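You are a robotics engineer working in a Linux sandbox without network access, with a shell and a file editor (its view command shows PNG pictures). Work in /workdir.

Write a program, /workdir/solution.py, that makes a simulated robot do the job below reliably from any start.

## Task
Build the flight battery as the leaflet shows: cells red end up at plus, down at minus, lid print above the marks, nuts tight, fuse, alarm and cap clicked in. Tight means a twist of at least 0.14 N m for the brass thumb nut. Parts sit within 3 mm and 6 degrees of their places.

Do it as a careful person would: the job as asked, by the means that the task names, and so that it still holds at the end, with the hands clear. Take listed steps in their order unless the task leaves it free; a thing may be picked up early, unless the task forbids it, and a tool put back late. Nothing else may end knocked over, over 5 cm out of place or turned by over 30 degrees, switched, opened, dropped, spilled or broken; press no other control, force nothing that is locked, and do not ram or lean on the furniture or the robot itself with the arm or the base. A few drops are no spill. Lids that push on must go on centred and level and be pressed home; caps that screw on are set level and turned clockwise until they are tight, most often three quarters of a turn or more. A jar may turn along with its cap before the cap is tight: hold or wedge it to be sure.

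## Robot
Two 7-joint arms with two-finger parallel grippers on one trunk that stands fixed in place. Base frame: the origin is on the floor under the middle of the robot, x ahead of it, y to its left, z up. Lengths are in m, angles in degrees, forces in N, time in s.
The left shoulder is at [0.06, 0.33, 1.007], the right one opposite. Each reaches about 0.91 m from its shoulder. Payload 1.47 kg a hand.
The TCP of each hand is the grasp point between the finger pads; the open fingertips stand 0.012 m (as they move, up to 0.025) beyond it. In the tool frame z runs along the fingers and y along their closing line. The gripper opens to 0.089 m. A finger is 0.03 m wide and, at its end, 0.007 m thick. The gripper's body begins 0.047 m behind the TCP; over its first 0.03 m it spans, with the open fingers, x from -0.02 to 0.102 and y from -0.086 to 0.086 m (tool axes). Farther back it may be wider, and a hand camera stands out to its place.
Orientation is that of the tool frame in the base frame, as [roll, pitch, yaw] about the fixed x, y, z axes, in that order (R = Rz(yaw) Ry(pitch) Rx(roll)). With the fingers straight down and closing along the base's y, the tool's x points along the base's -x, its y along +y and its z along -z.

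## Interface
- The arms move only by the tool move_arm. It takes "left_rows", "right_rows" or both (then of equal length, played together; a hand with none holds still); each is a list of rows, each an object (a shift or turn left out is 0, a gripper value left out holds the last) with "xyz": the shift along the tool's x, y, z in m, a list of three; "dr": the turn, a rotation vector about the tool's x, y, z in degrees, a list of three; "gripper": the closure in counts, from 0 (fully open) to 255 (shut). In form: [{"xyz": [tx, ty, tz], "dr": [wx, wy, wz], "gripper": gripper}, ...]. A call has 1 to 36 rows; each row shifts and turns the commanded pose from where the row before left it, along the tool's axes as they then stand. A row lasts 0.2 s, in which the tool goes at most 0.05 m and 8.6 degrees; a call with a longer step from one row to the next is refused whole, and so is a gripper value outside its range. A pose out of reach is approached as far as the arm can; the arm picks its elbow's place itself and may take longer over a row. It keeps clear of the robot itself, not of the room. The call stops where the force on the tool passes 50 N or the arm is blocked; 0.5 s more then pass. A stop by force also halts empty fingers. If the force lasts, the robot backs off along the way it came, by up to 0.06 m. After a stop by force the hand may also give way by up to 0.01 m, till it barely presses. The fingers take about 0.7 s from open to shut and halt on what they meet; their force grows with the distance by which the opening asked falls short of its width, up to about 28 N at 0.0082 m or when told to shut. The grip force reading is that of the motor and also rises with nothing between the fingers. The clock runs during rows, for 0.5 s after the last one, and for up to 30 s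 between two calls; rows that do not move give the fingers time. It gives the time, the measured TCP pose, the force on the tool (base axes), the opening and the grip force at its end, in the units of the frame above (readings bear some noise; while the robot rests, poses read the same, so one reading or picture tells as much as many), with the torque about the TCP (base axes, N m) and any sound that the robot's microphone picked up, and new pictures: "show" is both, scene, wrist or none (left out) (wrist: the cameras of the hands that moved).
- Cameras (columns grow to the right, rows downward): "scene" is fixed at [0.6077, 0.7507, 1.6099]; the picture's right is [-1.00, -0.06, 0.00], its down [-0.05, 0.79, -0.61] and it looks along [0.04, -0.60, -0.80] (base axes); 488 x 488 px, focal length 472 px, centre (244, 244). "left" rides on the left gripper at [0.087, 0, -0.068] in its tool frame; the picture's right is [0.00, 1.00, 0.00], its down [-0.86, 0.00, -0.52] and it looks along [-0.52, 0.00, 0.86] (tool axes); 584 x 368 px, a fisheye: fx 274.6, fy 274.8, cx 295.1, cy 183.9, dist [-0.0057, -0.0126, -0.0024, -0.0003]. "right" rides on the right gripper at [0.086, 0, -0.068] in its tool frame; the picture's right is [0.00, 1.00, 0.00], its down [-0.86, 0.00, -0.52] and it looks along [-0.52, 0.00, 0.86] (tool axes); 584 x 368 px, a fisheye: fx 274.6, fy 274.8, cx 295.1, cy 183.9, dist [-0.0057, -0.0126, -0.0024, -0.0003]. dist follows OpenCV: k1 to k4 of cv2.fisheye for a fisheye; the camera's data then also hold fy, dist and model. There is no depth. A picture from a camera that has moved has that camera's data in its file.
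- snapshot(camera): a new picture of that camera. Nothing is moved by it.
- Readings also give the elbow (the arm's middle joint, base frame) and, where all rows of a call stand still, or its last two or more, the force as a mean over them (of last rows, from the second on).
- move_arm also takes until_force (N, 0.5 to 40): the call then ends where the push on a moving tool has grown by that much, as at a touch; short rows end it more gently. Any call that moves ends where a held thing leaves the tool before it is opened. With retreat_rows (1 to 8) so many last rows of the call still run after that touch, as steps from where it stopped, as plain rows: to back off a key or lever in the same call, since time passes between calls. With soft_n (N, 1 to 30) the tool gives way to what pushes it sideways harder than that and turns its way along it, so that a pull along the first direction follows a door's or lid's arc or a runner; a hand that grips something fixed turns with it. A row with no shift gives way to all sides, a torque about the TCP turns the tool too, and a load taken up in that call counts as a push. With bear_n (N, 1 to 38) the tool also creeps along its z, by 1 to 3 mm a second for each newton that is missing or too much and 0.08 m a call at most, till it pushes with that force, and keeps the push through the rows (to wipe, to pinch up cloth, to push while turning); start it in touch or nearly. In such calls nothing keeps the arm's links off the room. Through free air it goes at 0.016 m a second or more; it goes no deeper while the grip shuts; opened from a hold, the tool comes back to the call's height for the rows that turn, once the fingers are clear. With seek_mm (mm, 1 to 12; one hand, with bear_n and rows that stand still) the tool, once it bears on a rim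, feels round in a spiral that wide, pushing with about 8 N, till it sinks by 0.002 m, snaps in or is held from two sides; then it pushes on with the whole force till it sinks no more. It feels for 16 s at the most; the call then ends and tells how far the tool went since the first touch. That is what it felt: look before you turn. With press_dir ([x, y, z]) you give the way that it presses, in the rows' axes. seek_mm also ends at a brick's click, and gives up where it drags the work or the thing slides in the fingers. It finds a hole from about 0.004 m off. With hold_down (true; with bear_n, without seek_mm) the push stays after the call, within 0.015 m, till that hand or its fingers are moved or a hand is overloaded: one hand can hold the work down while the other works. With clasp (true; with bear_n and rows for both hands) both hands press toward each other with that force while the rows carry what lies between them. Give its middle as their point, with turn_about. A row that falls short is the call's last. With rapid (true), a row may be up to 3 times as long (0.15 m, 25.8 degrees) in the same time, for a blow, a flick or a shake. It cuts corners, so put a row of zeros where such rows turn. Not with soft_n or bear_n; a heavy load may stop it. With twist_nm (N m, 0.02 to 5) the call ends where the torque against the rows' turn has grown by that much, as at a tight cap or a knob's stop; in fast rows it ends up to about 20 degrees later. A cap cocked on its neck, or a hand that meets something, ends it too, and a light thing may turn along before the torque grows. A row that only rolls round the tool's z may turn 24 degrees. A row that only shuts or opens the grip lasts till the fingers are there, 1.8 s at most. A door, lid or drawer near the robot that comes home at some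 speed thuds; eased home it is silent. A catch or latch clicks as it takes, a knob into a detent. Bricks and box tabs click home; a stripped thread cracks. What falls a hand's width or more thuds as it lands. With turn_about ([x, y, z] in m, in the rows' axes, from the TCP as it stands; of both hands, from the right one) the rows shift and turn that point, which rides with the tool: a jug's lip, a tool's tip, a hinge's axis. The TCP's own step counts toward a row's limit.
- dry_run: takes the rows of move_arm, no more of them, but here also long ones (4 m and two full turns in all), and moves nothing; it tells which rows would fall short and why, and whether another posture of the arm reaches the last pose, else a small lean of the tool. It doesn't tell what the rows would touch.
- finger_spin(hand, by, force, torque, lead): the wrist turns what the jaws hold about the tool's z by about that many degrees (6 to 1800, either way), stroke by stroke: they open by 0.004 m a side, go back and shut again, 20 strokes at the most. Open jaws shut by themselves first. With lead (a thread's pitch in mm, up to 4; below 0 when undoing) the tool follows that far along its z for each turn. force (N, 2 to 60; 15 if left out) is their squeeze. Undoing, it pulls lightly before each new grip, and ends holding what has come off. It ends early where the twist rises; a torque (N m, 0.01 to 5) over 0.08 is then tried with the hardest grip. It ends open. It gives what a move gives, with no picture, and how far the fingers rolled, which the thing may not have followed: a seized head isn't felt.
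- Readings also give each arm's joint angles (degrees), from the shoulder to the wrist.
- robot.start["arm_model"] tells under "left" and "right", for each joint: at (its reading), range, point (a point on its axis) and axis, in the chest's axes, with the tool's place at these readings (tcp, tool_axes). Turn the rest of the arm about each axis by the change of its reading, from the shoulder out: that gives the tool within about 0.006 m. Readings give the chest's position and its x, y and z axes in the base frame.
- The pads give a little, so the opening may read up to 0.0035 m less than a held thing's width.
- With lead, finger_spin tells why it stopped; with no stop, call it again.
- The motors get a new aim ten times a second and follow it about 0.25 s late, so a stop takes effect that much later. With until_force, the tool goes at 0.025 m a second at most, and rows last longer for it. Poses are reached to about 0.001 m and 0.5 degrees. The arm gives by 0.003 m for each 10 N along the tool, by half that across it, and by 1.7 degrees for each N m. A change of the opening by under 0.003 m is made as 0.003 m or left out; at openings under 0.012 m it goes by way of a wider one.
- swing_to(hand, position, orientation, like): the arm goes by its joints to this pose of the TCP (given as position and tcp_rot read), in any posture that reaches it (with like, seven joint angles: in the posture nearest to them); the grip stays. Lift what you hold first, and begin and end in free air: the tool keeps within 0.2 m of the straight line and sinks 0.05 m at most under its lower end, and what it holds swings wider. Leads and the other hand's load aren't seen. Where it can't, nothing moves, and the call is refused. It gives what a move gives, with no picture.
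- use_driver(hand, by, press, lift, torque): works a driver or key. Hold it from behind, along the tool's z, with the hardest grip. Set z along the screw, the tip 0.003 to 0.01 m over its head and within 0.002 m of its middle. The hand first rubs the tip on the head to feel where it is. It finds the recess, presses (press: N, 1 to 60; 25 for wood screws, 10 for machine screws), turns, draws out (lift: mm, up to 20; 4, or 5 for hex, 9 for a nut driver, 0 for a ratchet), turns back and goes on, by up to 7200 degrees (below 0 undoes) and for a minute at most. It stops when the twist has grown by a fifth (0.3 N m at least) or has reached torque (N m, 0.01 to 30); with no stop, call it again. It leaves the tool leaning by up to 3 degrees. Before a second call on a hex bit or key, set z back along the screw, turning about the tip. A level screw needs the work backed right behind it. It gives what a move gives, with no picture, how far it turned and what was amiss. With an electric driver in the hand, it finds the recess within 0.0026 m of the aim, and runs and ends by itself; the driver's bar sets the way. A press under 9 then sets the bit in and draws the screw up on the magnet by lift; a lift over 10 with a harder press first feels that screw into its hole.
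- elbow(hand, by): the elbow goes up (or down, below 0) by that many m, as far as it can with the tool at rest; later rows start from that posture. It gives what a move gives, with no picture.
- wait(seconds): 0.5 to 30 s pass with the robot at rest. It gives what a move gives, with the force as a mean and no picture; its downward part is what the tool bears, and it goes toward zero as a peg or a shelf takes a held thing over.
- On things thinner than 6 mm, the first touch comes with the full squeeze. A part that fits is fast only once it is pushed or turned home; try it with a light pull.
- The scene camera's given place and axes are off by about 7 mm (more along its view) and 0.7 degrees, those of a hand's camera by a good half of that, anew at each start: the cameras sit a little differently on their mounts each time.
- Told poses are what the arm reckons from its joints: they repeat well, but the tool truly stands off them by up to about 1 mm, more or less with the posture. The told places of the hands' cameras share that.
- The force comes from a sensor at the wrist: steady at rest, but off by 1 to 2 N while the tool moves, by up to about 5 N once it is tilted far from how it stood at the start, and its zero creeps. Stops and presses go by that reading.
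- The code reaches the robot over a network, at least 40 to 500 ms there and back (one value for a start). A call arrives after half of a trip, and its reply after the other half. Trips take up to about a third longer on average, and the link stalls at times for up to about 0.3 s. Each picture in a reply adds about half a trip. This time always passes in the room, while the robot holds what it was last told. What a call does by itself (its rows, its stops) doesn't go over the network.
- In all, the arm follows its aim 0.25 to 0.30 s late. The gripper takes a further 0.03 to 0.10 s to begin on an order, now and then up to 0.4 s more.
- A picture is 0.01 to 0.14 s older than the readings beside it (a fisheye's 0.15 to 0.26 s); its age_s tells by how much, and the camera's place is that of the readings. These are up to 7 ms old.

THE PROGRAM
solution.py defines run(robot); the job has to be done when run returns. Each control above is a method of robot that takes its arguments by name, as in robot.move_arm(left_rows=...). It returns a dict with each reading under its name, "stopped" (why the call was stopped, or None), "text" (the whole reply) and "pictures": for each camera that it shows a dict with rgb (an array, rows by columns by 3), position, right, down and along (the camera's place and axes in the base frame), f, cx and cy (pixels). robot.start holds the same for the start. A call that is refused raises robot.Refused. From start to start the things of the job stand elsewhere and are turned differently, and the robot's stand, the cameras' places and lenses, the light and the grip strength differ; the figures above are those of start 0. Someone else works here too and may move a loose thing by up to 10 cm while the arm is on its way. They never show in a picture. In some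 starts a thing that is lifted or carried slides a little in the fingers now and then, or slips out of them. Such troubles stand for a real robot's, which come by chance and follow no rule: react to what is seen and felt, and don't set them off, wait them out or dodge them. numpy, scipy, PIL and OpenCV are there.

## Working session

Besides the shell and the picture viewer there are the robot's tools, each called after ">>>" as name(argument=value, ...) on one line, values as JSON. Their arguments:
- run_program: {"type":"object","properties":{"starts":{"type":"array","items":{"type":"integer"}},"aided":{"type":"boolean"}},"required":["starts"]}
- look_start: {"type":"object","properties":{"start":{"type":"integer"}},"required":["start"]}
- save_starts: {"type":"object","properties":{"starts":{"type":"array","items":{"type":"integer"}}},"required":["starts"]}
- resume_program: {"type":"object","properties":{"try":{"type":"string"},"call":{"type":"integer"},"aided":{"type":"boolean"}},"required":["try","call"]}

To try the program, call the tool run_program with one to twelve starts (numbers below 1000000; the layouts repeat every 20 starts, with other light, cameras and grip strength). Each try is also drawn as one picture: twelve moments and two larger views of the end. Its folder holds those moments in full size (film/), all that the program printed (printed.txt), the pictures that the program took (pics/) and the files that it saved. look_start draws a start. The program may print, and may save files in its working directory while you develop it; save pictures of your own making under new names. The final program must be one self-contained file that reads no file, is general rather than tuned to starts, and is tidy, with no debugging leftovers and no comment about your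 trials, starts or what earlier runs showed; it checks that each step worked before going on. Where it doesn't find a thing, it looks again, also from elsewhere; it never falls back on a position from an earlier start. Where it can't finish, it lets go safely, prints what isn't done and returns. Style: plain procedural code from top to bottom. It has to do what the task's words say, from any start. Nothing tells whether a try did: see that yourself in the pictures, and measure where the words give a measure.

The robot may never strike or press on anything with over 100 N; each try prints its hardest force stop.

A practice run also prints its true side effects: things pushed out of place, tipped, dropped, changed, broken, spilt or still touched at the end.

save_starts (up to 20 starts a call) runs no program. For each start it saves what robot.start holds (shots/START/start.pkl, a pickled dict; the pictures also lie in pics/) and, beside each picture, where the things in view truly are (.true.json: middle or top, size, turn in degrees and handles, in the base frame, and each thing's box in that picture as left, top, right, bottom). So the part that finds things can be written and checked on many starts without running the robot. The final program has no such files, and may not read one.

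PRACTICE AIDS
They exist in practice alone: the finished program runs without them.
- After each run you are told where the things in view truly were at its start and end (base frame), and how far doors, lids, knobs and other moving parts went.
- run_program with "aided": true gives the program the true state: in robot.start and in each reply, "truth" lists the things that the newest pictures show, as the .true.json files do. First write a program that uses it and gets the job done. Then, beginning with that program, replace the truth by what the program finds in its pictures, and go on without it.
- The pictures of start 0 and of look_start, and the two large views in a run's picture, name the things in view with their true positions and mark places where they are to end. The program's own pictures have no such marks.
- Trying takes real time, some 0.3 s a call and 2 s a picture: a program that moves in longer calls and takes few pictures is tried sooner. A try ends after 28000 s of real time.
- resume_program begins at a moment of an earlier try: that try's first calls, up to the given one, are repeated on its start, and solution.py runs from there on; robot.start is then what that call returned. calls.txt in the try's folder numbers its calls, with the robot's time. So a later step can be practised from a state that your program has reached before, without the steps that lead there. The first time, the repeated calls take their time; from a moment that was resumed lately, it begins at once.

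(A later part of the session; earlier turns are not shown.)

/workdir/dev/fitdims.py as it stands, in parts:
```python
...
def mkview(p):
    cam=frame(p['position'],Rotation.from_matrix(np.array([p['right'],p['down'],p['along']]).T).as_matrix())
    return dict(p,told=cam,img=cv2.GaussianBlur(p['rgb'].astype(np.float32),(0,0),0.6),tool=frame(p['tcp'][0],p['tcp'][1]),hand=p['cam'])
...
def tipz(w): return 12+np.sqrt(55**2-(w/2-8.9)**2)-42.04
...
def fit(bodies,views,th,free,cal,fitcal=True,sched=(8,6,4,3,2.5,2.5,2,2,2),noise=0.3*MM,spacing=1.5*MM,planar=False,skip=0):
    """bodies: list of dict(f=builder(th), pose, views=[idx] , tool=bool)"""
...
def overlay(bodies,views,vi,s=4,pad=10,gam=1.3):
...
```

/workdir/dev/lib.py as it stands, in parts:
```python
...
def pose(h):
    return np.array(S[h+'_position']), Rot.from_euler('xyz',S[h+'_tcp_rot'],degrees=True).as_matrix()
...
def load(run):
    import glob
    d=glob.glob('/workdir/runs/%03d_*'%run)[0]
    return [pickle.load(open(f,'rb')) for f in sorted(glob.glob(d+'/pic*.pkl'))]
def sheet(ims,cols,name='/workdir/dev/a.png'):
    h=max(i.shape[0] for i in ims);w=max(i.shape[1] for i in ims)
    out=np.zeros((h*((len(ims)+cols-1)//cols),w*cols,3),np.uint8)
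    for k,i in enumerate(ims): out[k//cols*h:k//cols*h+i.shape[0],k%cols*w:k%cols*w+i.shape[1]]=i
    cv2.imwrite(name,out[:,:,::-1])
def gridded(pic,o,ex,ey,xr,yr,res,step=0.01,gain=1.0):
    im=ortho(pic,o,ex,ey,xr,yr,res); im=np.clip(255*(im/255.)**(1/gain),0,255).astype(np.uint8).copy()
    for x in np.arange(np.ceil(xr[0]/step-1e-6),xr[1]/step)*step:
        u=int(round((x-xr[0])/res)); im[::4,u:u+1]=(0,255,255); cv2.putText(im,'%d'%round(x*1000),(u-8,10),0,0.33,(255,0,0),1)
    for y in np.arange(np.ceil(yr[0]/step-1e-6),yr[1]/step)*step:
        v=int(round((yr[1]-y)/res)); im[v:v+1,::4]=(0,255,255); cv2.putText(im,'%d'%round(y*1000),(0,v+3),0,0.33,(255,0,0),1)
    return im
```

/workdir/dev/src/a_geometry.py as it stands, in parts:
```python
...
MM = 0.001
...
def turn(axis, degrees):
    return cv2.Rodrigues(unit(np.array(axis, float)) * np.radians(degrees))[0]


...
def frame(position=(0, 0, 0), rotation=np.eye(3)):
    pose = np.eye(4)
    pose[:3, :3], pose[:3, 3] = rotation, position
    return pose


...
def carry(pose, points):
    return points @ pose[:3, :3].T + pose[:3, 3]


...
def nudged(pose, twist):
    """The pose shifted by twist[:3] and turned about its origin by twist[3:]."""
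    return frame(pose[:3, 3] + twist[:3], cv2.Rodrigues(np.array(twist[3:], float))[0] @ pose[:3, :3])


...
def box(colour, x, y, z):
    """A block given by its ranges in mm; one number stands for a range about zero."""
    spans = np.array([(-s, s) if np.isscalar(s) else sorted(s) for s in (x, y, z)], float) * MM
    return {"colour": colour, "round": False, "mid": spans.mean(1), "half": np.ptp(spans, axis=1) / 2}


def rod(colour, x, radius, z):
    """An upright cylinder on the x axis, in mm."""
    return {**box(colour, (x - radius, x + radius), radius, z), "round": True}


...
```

View /workdir/dev/a.png

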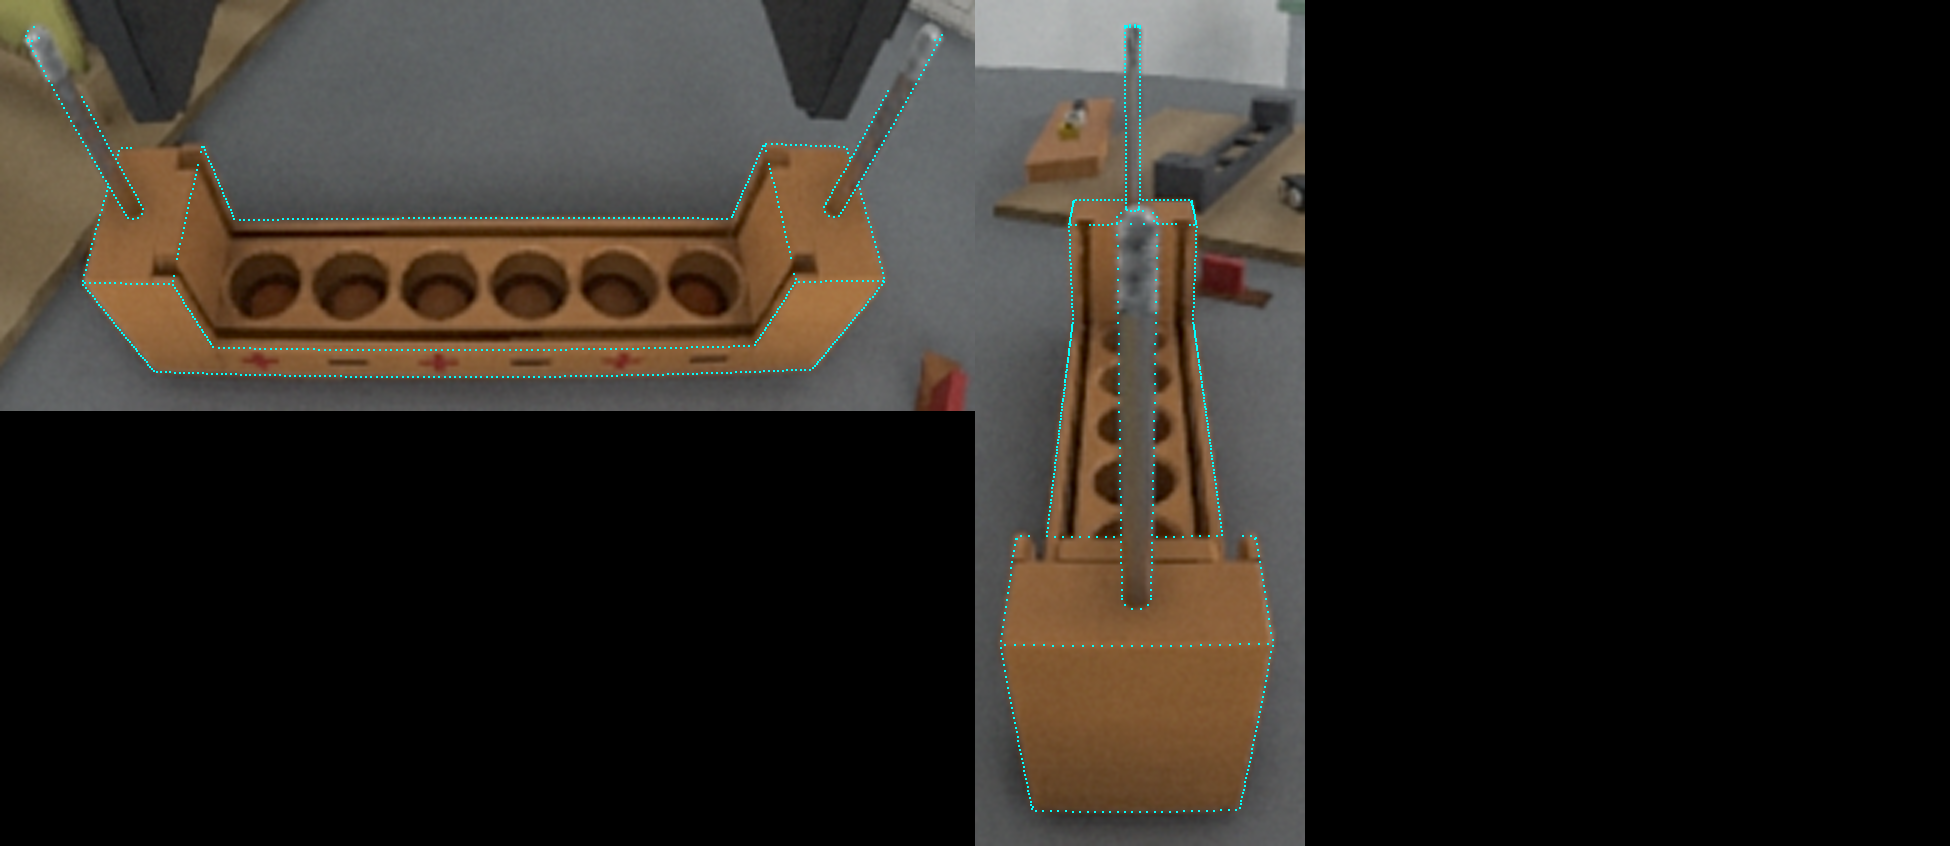

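```bash
cd /workdir/dev; cat >> fitdims.py <<'E'
def calpic(v):
    T=v['camT']; return dict(v,position=T[:3,3],right=T[:3,0],down=T[:3,1],along=T[:3,2])
def gr(v,pose,o,ex,ey,xr,yr,res=0.1,step=5,gain=1.5):
    return lib.gridded(calpic(v),carry(pose,np.array(o)*MM),pose[:3,:3]@ex,pose[:3,:3]@ey,np.array(xr)*MM,np.array(yr)*MM,res*MM,step*MM,gain)
E
cat > d1.py <<'E'
from fitdims import *
V=[mkview(p) for p in lib.load(6)]
def base(t):
    b=[box('orange',t['L'],t['W'],(0,t['fl']))]
    for s in(-1,1): b+=[box('orange',(s*t['ti'],s*t['L']),t['W'],(t['fl'],t['th'])),rod('steel',s*t['sx'],t['sr'],(t['th'],t['sh']))]
    for s in(-1,1):
        b+=[box('hole',t['gx'],(s*t['g0'],s*t['g1']),(10,t['fl']))]
        for e in(-1,1): b+=[box('hole',(e*t['ti'],e*t['gx']),(s*t['h0'],s*t['h1']),(t['fl'],t['th']))]
    return b+[rod('hole',(i-2.5)*t['p'],t['r'],(3,t['fl'])) for i in range(6)]
th=dict(L=99,W=21,fl=18,ti=74,th=54,sx=89,sr=2.2,sh=120,gx=80,g0=14.5,g1=18,h0=14.5,h1=18,p=24.5,r=10.8)
cal=pickle.load(open('cal6.pkl','rb'))
B=[dict(f=base,pose=frame([0.6833,0.0186,0.74],turn(Z,-68.36)),views=list(range(6,14))+[4,26,27,28],z=0.74)]
fit(B,V,th,list(th)[1:],cal,sched=(4,3,3,2.5,2.5,2,2,2,2,2),noise=0.5*MM)
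pickle.dump(cal,open('cal6.pkl','wb'))
T=B[0]['pose']
ims=[gr(V[i],T,(0,0,th['fl']),X,Y,(-40,10),(-24,24)) for i in (4,10)]
ims+=[gr(V[4],T,(0,0,th['th']),X,Y,(62,104),(-24,24))]
ims+=[gr(V[12],T,(-th['ti'],0,0),Y,Z,(-25,25),(12,60)),gr(V[12],T,(th['ti'],0,0),Y,Z,(-25,25),(12,60)),gr(V[13],T,(-89,0,0),Y,Z,(-25,25),(80,128))]
lib.sheet(ims,3)
E
python3 d1.py
```

```text
med|r| 0.26 n 17040
W=21.13(0.02) fl=17.85(0.11) ti=74.76(0.05) th=54.81(0.13) sx=89.07(0.06) sr=2.31(0.02) sh=118.64(0.20) gx=80.29(0.12) g0=14.54(0.03) g1=17.96(0.03) h0=14.33(0.05) h1=17.92(0.05) p=24.95(0.02) r=10.86(0.03)
[683.33  18.72 740.34] [  0.15   0.01 -68.32]
{'left': array([ 1.8 ,  1.31, -8.47,  0.13, -0.1 ,  0.58]), 'right': array([-2.06, -0.42,  2.71, -1.  ,  0.14, -0.59])}
```

View /workdir/dev/a.png

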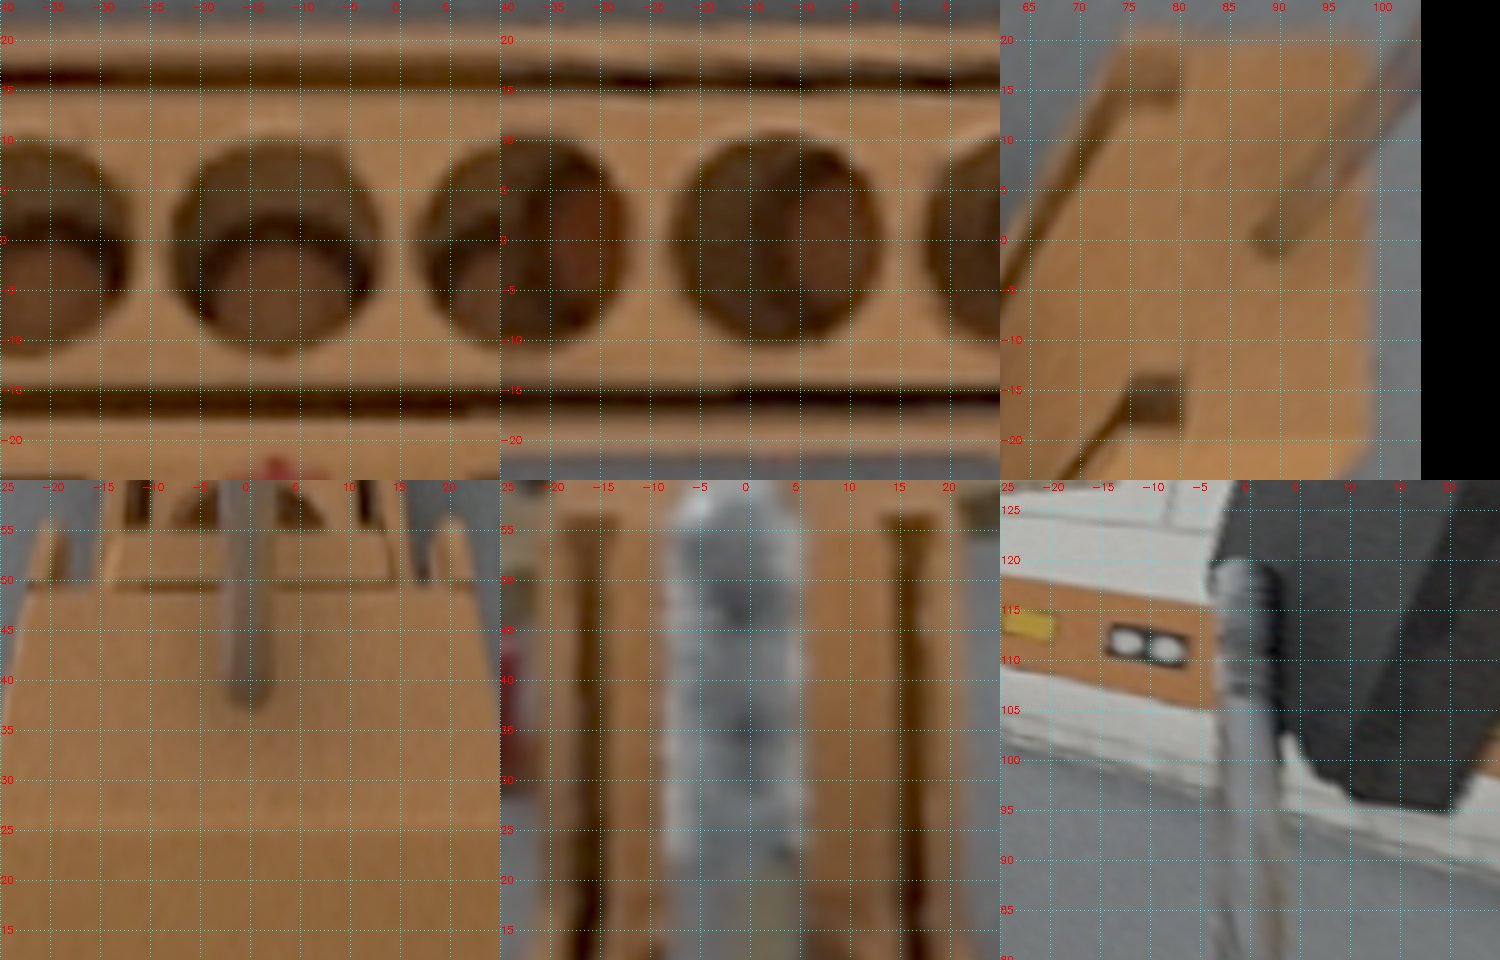

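```bash
cd /workdir/dev; cat > d2.py <<'E'
from fitdims import *
V=[mkview(p) for p in lib.load(6)]
cal=pickle.load(open('cal6.pkl','rb'))
for v in V: v['camT']=v['told']@nudged(np.eye(4),cal[v['hand']])
I=np.eye(4)
a=gr(V[34],I,(0,0,756),X,Y,(520,790),(-430,-150),0.3,10)
b=gr(V[14],I,(0,0,756),X,Y,(510,830),(140,380),0.4,10)
c=gr(V[44],frame([0.854,-0.308,0.74],turn(Z,111)),(0,0,22),X,Y,(-110,110),(-30,30),0.275,10)
lib.sheet([a,np.vstack([b[:,:800],c[:,:800]])],2)
E
python3 d2.py
```

```text
(no output)
```

View /workdir/dev/a.png

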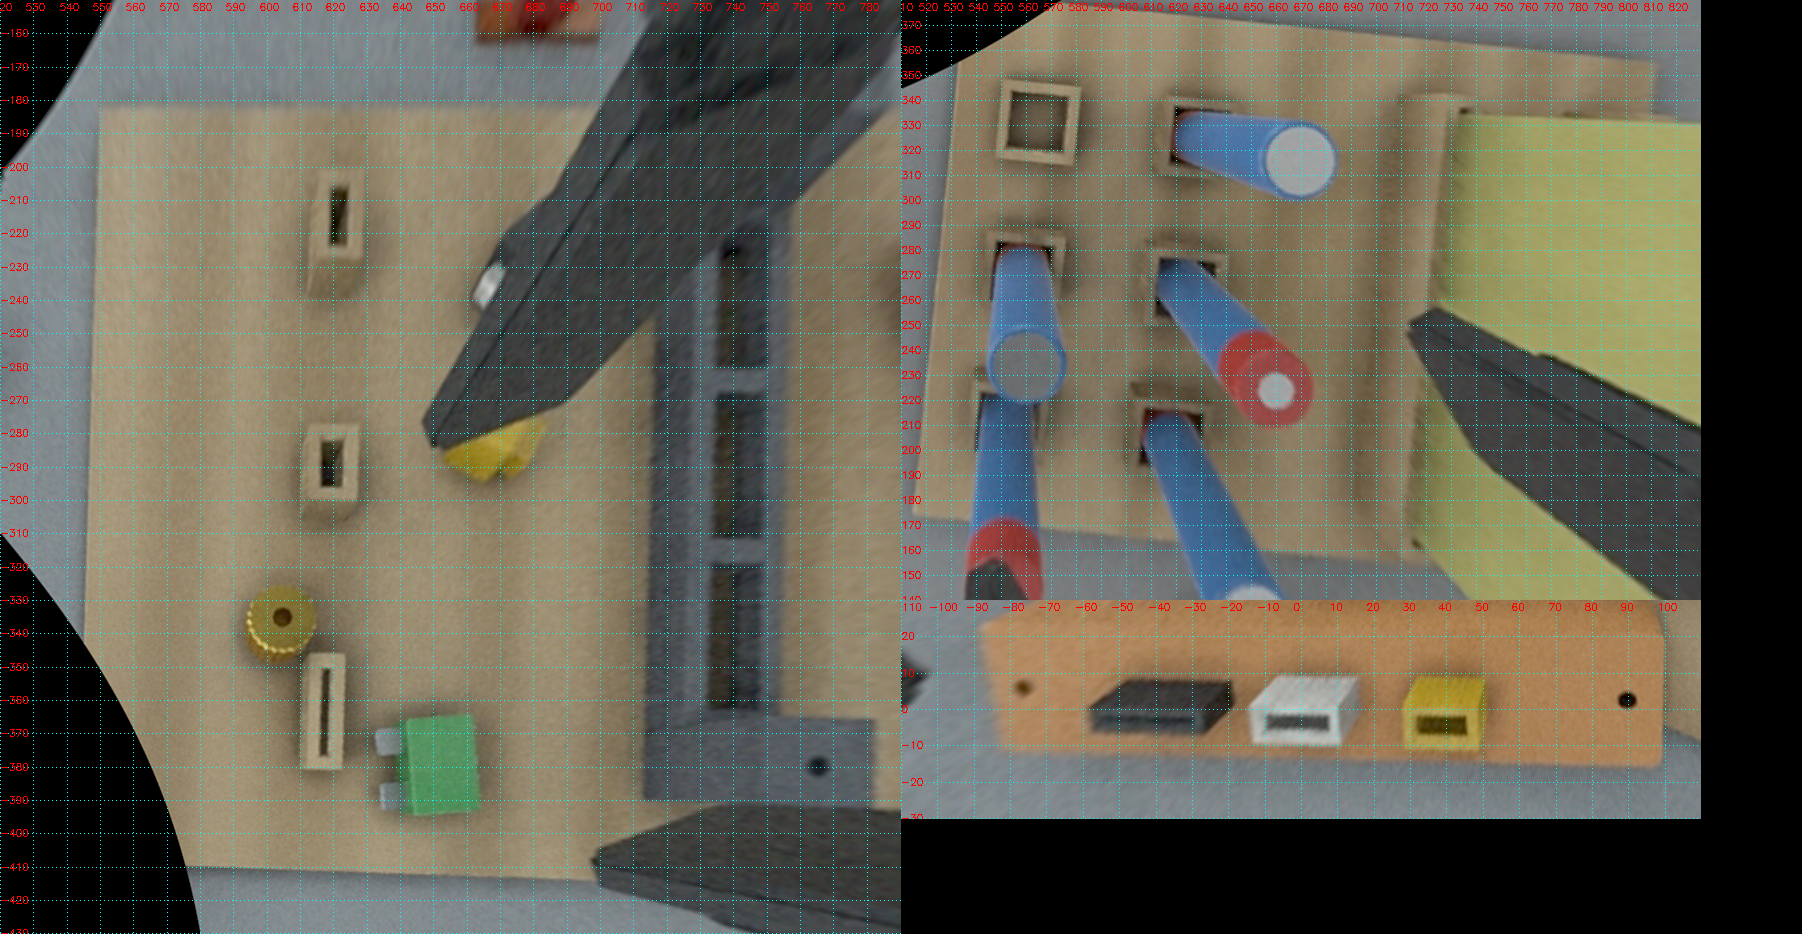

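```bash
cd /workdir/dev; cat > d3.py <<'E'
from fitdims import *
V=[mkview(p) for p in lib.load(6)]
cal=pickle.load(open('cal6.pkl','rb'))
def lying(x,y,z,a): return frame([x,y,z],turn(Z,a)@np.array([[0,0,1.],[1,0,0],[0,1,0]]))
def fuse(t): return [box('green',t['fx'],t['fy'],(0,t['fz']))]+[box('steel',(s*t['fb0'],s*t['fb1']),t['fby'],(-t['fbz'],0)) for s in(-1,1)]
def cap(t): return [box('yellow',t['cx'],t['cy'],(0,t['cz'])),box('yellow',t['ctx'],t['cty'],(-t['ctz'],0))]
def alarm(t): return [box('black',t['ax'],t['ay'],(0,t['az'])),box('white',t['atx'],t['aty'],(-t['atz'],0))]+[rod('white',s*t['abx'],t['abr'],(t['az'],t['abz'])) for s in(-1,1)]
def nut(t): return [rod('brass',0,t['nr'],(t['nz'],t['nh'])),rod('brass',0,t['nc'],(0,t['nz'])),rod('hole',0,t['no'],(0,t['nh']))]
def link(t): return [box('copper',t['lx'],t['ly'],(0,t['lz'])),box('red',t['tx'],t['ty'],(t['lz'],t['tz']))]
def grid(t):
    b=[box('slate',t['gi'],t['gy'],(0,t['gz']))]+[box('slate',(s*t['gi'],s*t['gx']),t['gy'],(0,t['gh'])) for s in(-1,1)]
    return b+[box('hole',(i*t['wp']-t['wx'],i*t['wp']+t['wx']),t['wy'],(0,t['gz'])) for i in(-1,0,1)]+[rod('hole',s*t['hx'],t['hr'],(0,t['gh'])) for s in(-1,1)]
def lid(t):
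    b=[box('orange',t['Lx'],t['Ly'],(0,t['Lz']))]
    for c,k in(('black','F'),('white','A'),('yellow','C')):
        b+=[box(c,(t[k+'x']-t[k+'w'],t[k+'x']+t[k+'w']),t[k+'y'],(t['Lz'],t[k+'z'])),box('hole',(t[k+'x']-t[k+'sw'],t[k+'x']+t[k+'sw']),t[k+'sy'],(t['Lz'],t[k+'z']))]
    return b+[rod('hole',s*t['Lhx'],t['Lhr'],(0,t['Lz'])) for s in(-1,1)]
def board(t):
    b=[box('wood',t['Bx'],t['By'],(0,8))]
    for k in 'FAC': b+=[box('wood',(t['h'+k+'x']-t['h'+k+'w'],t['h'+k+'x']+t['h'+k+'w']),(t['hy']-t['h'+k+'d'],t['hy']+t['h'+k+'d']),(8,t['h'+k+'z'])),box('hole',(t['h'+k+'x']-t['h'+k+'sw'],t['h'+k+'x']+t['h'+k+'sw']),(t['hy']-t['h'+k+'sd'],t['hy']+t['h'+k+'sd']),(8,t['h'+k+'z']))]
    return b
def go(B,th,fix=(),sched=(9,8,6,5,4,4),**k):
    fit(B,V,th,[],dict(cal),fitcal=False,sched=sched,noise=0.1*MM,spacing=1*MM)
    fit(B,V,th,[x for x in th if x not in fix],dict(cal),fitcal=False,sched=(4,4,3,3,2.5,2.5,2,2,2,2),spacing=1*MM,noise=0.3*MM)
if __name__=='__main__':
    vs=list(range(29,43)); ims=[]
    th=dict(fx=15,fy=4.5,fz=20,fb0=4.5,fb1=11.5,fby=1,fbz=9,cx=9,cy=6,cz=16,ctx=6,cty=2,ctz=7,ax=11,ay=7,az=18,atx=8,aty=2.5,atz=7,abx=5.5,abr=5,abz=20,nr=10,nz=4,nh=15,nc=6,no=2.6)
    B=[dict(f=fuse,pose=lying(0.641,-0.379,0.7525,3),views=vs),dict(f=cap,pose=lying(0.668,-0.282,0.754,158),views=vs),dict(f=alarm,pose=lying(0.673,-0.246,0.755,40),views=vs),dict(f=nut,pose=frame([0.605,-0.338,0.748]),views=vs),
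       dict(f=nut,pose=frame([0.546,-0.4155,0.75],turn(X,90)),views=[51,52,53])]
    go(B,th)
    for b in B[:3]: ims+=[overlay([b],V,i,5) for i in ((34,37) if b is B[0] else (29,31))]
    ims+=[overlay([B[4]],V,51,5)]
    th=dict(lx=21,ly=7,lz=2,tx=10,ty=3,tz=16); B=[dict(f=link,pose=frame([0.495,-0.24,0.74],turn(Z,99)),views=[48,49,50])]; go(B,th); ims+=[overlay(B,V,48,3)]
    lib.sheet(ims,4)
    th=dict(gi=75,gy=14,gz=10,gx=99,gh=25,wp=50,wx=21.5,wy=7.5,hx=89,hr=2.8); B=[dict(f=grid,pose=frame([0.74,-0.294,0.748],turn(Z,-92)),views=[29,30,31,34,40,41,42,46,47],z=0.748)]; go(B,th)
    ims=[overlay(B,V,40,2.5)]
    th=dict(Lx=99,Ly=21,Lz=12,Lhx=89,Lhr=2.8,Fx=-40,Fw=15,Fy=4.5,Fz=20,Fsw=12,Fsy=1.3,Ax=0,Aw=12,Ay=6,Az=20,Asw=8.5,Asy=2.8,Cx=38,Cw=10,Cy=6,Cz=20,Csw=6.5,Csy=2.3)
    B=[dict(f=lid,pose=frame([0.854,-0.308,0.746],turn(Z,111)@turn(Y,-3)@turn(X,5)),views=[40,43,44,45,46,47])]; go(B,th,sched=(12,12,10,9,8,6,5,4,4))
    ims+=[overlay(B,V,44,2.5),overlay(B,V,46,2.5)]
    th=dict(Bx=115,By=140,hy=-70,hFx=67,hFw=17,hFd=6,hFz=16,hFsw=13,hFsd=1.5,hAx=-7,hAw=11.5,hAd=7.5,hAz=16,hAsw=7,hAsd=3.3,hCx=-80,hCw=12.5,hCd=7,hCz=16,hCsw=8.5,hCsd=2.8)
    B=[dict(f=board,pose=frame([0.687,-0.298,0.74],turn(Z,-91.5)),views=vs,z=0.74)]; go(B,th); ims+=[overlay(B,V,34,1.5)]
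    lib.sheet(ims,2,'b.png')
E
python3 d3.py
```

```text
med|r| 0.959 n 5820

[ 643.   -380.64  752.35] [90.64 -2.49 94.5 ]
[ 668.35 -281.66  756.33] [  88.57    4.31 -112.31]
[ 673.52 -244.65  753.98] [ 81.58  -6.86 133.06]
[ 605.01 -339.53  746.96] [-2.75 -2.84 -0.9 ]
[ 545.47 -415.44  748.73] [92.21  0.09 -3.21]
med|r| 0.398 n 6064
fx=14.38(0.04) fy=3.95(0.06) fz=20.02(0.06) fb0=4.42(0.04) fb1=12.54(0.05) fby=0.15(0.06) fbz=7.58(0.05) cx=8.88(0.09) cy=6.92(0.14) cz=15.58(0.21) ctx=5.93(0.13) cty=1.53(0.19) ctz=6.45(0.17) ax=11.59(0.07) ay=5.88(0.13) az=19.21(0.19) atx=7.28(0.17) aty=3.21(0.17) atz=5.91(0.13) abx=6.39(0.23) abr=5.10(0.21) abz=20.64(0.22) nr=9.80(0.03) nz=4.40(0.11) nh=14.90(0.11) nc=6.28(0.13) no=2.66(0.06)
[ 643.79 -381.2   752.14] [90.68 -0.01 94.65]
[ 668.56 -281.71  756.17] [  91.91    2.15 -113.39]
[ 673.32 -244.44  753.13] [ 77.42 -11.19 136.12]
[ 604.34 -339.08  746.91] [-0.39 -0.53 -0.83]
[ 545.17 -415.37  748.93] [92.28  0.06 -2.32]
med|r| 0.539 n 730

[ 494.87 -239.91  738.51] [-0.43 -0.21 99.19]
med|r| 0.29 n 801
lx=21.24(0.09) ly=7.16(0.05) lz=1.06(0.20) tx=8.87(0.08) ty=2.73(0.06) tz=15.48(0.22)
[ 494.8  -240.15  739.05] [-0.86 -0.06 99.26]
med|r| 0.339 n 7593

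[ 739.35 -293.46  747.44] [  0.14  -0.06 -91.51]
med|r| 0.229 n 7696
gi=76.68(0.09) gy=13.78(0.03) gz=9.94(0.06) gx=99.04(0.12) gh=25.15(0.08) wp=50.16(0.07) wx=21.48(0.05) wy=7.48(0.02) hx=89.24(0.13) hr=2.50(0.06)
[ 739.32 -293.36  747.28] [  0.17  -0.04 -91.52]
med|r| 0.432 n 6375

[ 852.37 -307.28  745.51] [  4.63  -1.65 111.31]
med|r| 0.29 n 6179
Lx=98.72(0.18) Ly=21.13(0.04) Lz=12.06(0.06) Lhx=88.73(0.19) Lhr=2.49(0.09) Fx=-41.65(0.13) Fw=15.67(0.08) Fy=3.91(0.06) Fz=20.02(0.08) Fsw=12.93(0.44) Fsy=0.97(0.07) Ax=-0.71(0.10) Aw=11.86(0.06) Ay=5.82(0.07) Az=19.88(0.08) Asw=8.69(0.13) Asy=2.41(0.08) Cx=38.44(0.11) Cw=9.87(0.05) Cy=6.13(0.07) Cz=19.99(0.08) Csw=7.24(0.12) Csy=3.07(0.09)
[ 852.47 -306.88  745.17] [  4.81  -1.63 111.27]
med|r| 0.86 n 8994

[ 687.04 -299.57  742.06] [ -0.09   0.09 -91.75]
med|r| 0.377 n 7893
Bx=115.38(0.13) By=142.60(0.15) hy=-70.39(0.12) hFx=66.09(0.12) hFw=17.39(0.06) hFd=5.60(0.05) hFz=15.62(0.08) hFsw=13.44(0.18) hFsd=1.83(0.05) hAx=-8.01(0.11) hAw=11.37(0.06) hAd=7.81(0.06) hAz=16.28(0.10) hAsw=7.44(0.10) hAsd=3.31(0.07) hCx=-81.69(0.16) hCw=11.50(0.10) hCd=7.16(0.07) hCz=15.62(0.14) hCsw=9.26(0.16) hCsd=2.39(0.07)
[ 687.42 -300.1   740.79] [  0.13   0.19 -91.71]
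```

View /workdir/dev/a.png

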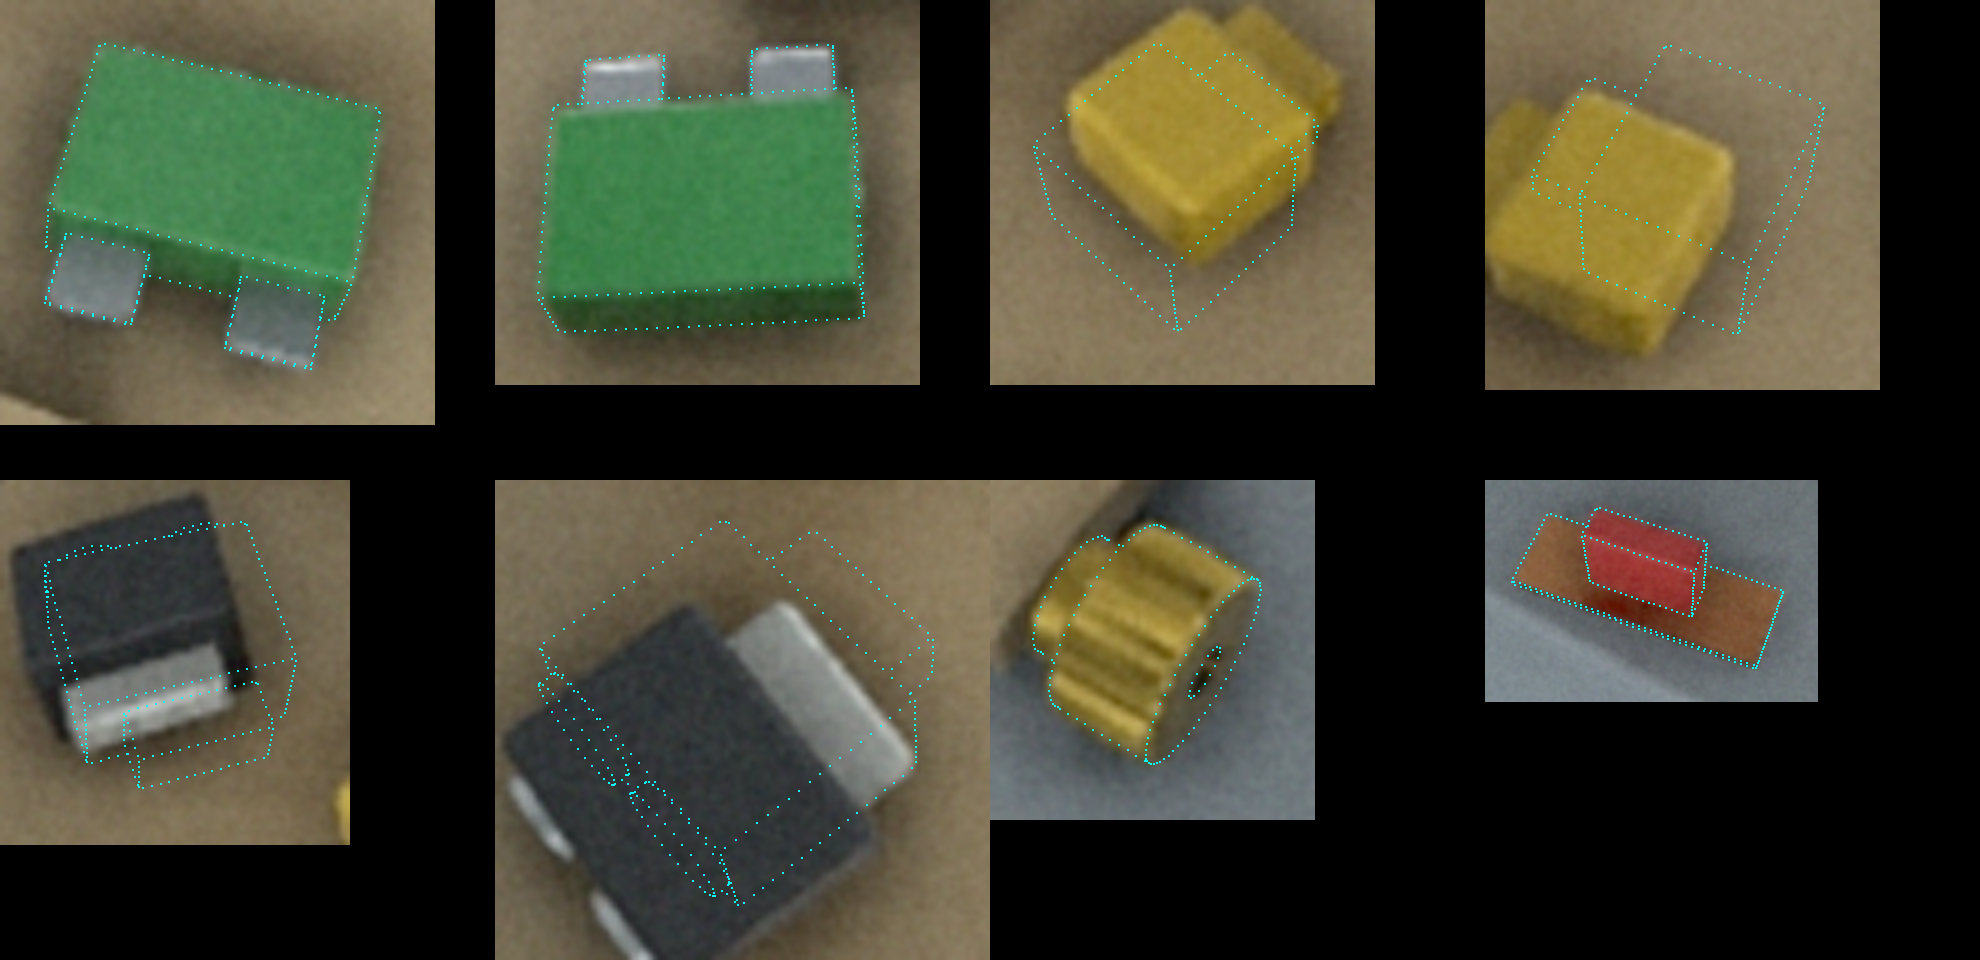

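View /workdir/dev/b.png

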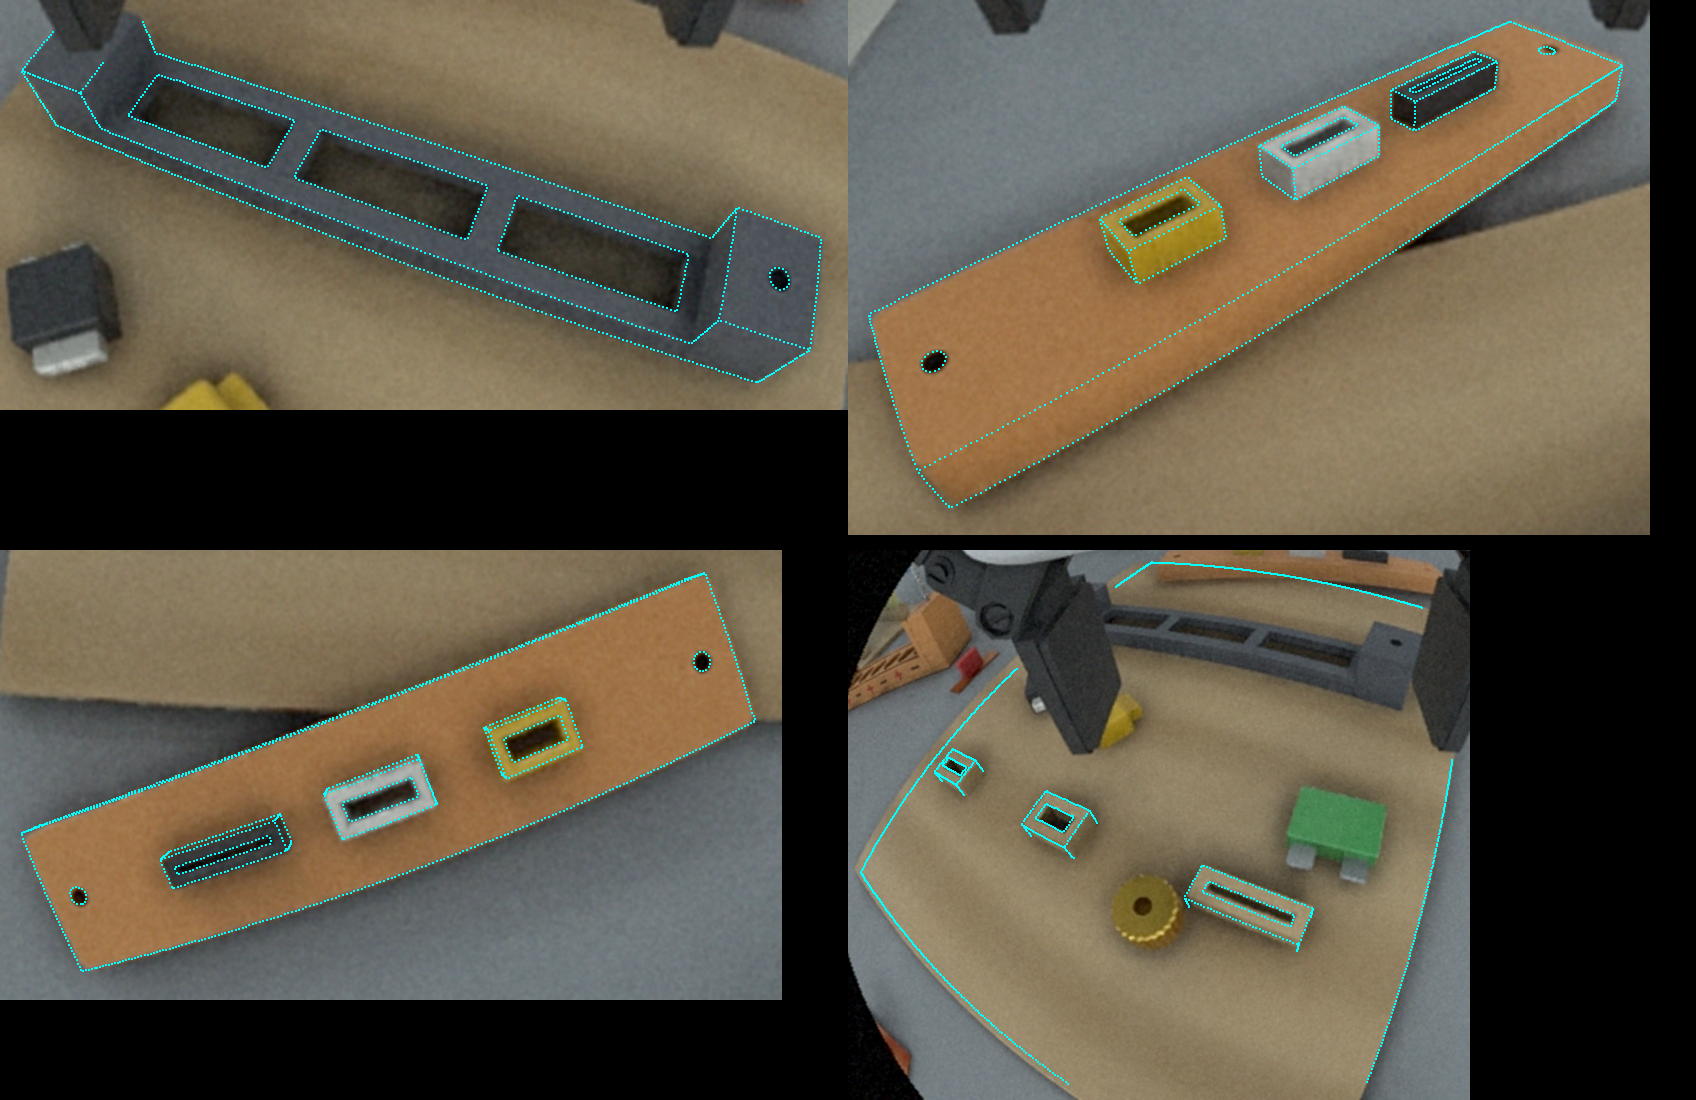

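```bash
cd /workdir/dev; cat > d4.py <<'E'
from d3 import *
vs=list(range(29,43)); ims=[]
th=dict(cx=9,cy=5.5,cz=15,ctx=6.8,cty=2.6,ctz=7,ax=11.5,ay=7,az=19,atx=8.3,aty=2,atz=7,abx=5.5,abr=5,abz=21)
B=[dict(f=cap,pose=lying(0.6735,-0.2805,0.753,156),views=vs),dict(f=alarm,pose=lying(0.680,-0.241,0.7545,38),views=vs)]
go(B,th,sched=(12,12,10,9,8,6,5,4,4))
ims+=[overlay([b],V,i,4) for b in B for i in (29,31)]
def cell(t): return [rod('blue',0,t['r'],(0,t['b'])),rod('red',0,t['r'],(t['b'],t['h'])),rod('steel',0,t['br'],(t['h'],t['bh']))]
def panel(t): return [box('lime',t['px'],t['py'],(0,t['pz']))]
def rack(t):
    b=[box('wood',t['Bx'],t['By'],(0,8))]
    for i in(-1,0,1):
        for y in(t['y0'],t['y1']):
            x=t['x0']+i*t['dx']; b+=[box('wood',(x-t['o'],x+t['o']),(y-t['o'],y+t['o']),(8,t['hz'])),box('hole',(x-t['i'],x+t['i']),(y-t['i'],y+t['i']),(8,t['hz']))]
    for y in(t['y2'],t['y3']): b+=[box('wood',t['sx'],(y-t['sy'],y+t['sy']),(8,t['sz']))]
    return b
th=dict(r=10.5,b=63,h=69.5,br=4,bh=70.5,px=79,py=1.5,pz=89,Bx=100,By=145,y0=-110,y1=-45,y2=46,y3=116,x0=0,dx=60,o=16.5,i=12.5,hz=18,sx=85,sy=7,sz=20)
vs=list(range(14,22))
B=[dict(f=cell,pose=frame([x,y,0.7475]),views=vs) for x,y in((0.6235,0.265),(0.5525,0.2115))]+[dict(f=cell,pose=frame([x,y,0.8175],turn(X,180)),views=vs) for x,y in((0.5585,0.2715),(0.6295,0.3245),(0.6175,0.2055))]
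B+=[dict(f=panel,pose=frame([x,y,0.748],turn(Z,-96)),views=vs) for x,y in((0.713,0.255),(0.783,0.249))]+[dict(f=rack,pose=frame([0.668,0.260,0.74],turn(Z,-96)),views=vs,z=0.74)]
go(B,th); ims+=[overlay(B,V,14,1.5),overlay(B,V,20,1.5)]
th=dict(Bx=115,By=146,hy=-68,hFx=66,hFw=17.4,hFd=5.6,hFz=16,hFsw=13.4,hFsd=1.5,hAx=-8,hAw=11.5,hAd=7.5,hAz=16,hAsw=7.4,hAsd=3.3,hCx=-82,hCw=13,hCd=7,hCz=16,hCsw=9,hCsd=2.4)
B=[dict(f=board,pose=frame([0.685,-0.300,0.7395],turn(Z,-91.7)),views=list(range(29,48)),z=0.7395)]; go(B,th)
def fingers(t,w):
    w=w*1000;z=tipz(w)+t['dz'];b=[]
    for s in(-1,1): b+=[box('black',t['fx'],(s*(w/2+t['dy']),s*(w/2+t['t'])),(z-t['len'],z))]
    return b
th=dict(fx=15,dz=0,dy=0,t=6.5,len=38)
B=[dict(f=fingers,tool=True,views=[0,1,2,3,22,23,24,25]+list(range(29,40)))]
fit(B,V,th,list(th),dict(cal),fitcal=False,sched=(6,5,4,3,3,2,2),spacing=1*MM)
ims+=[overlay(B,V,1,4,gam=2),overlay(B,V,22,3,gam=2)]
lib.sheet(ims,4)
E
python3 d4.py | grep -v '^$' | awk '/med/{n++} n%2==0||n==7'
```

```text
med|r| 0.389 n 4196
cx=9.29(0.04) cy=4.96(0.07) cz=16.07(0.08) ctx=6.73(0.07) cty=1.99(0.13) ctz=6.86(0.08) ax=11.73(0.04) ay=6.67(0.06) az=19.59(0.07) atx=8.62(0.06) aty=1.95(0.07) atz=6.19(0.07) abx=5.77(0.10) abr=4.25(0.09) abz=21.42(0.08)
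[ 676.45 -281.16  753.1 ] [  90.29    0.41 -116.88]
[ 675.   -237.67  754.3 ] [ 90.09   0.05 129.93]
med|r| 0.236 n 20937
r=10.45(0.02) b=61.27(1.15) h=70.52(1.15) br=4.49(0.03) bh=71.21(1.15) px=79.11(0.08) py=1.51(0.02) pz=89.00(1.98) Bx=101.14(0.25) By=145.38(0.16) y0=-110.23(0.13) y1=-45.15(0.10) y2=45.65(0.12) y3=117.52(0.18) x0=0.06(0.09) dx=60.11(0.06) o=15.59(0.03) i=11.91(0.03) hz=18.23(0.14) sx=86.25(0.11) sy=7.43(0.08) sz=19.78(0.28)
[623.1  265.17 746.98] [ 0.18 -0.05  0.36]
[552.25 211.21 746.82] [-0.47  0.11 -0.23]
[558.37 271.44 817.14] [-179.78   -0.01    0.42]
[628.96 324.73 817.11] [-179.76   -0.13   -4.49]
[617.04 205.22 816.73] [179.73  -0.01   0.1 ]
[712.79 256.09 748.51] [ -1.13   0.07 -95.76]
[782.76 249.07 749.2 ] [ -0.85   0.01 -95.79]
[668.1  260.56 739.49] [  0.11  -0.   -95.74]
med|r| 0.308 n 10362
Bx=115.18(0.12) By=145.30(0.11) hy=-69.60(0.08) hFx=65.42(0.11) hFw=17.60(0.06) hFd=5.39(0.03) hFz=14.40(0.09) hFsw=13.61(0.16) hFsd=1.48(0.04) hAx=-8.61(0.11) hAw=11.60(0.06) hAd=7.63(0.04) hAz=14.29(0.09) hAsw=7.46(0.10) hAsd=3.47(0.05) hCx=-83.40(0.14) hCw=11.46(0.09) hCd=7.02(0.05) hCz=14.25(0.13) hCsw=9.45(0.16) hCsd=2.80(0.06)
[ 688.31 -301.2   739.49] [  0.02  -0.03 -91.61]
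med|r| 0.834 n 2943
fx=15.31(0.05) dz=0.82(0.09) dy=-0.03(0.03) t=6.27(0.04) len=39.74(0.09)
```

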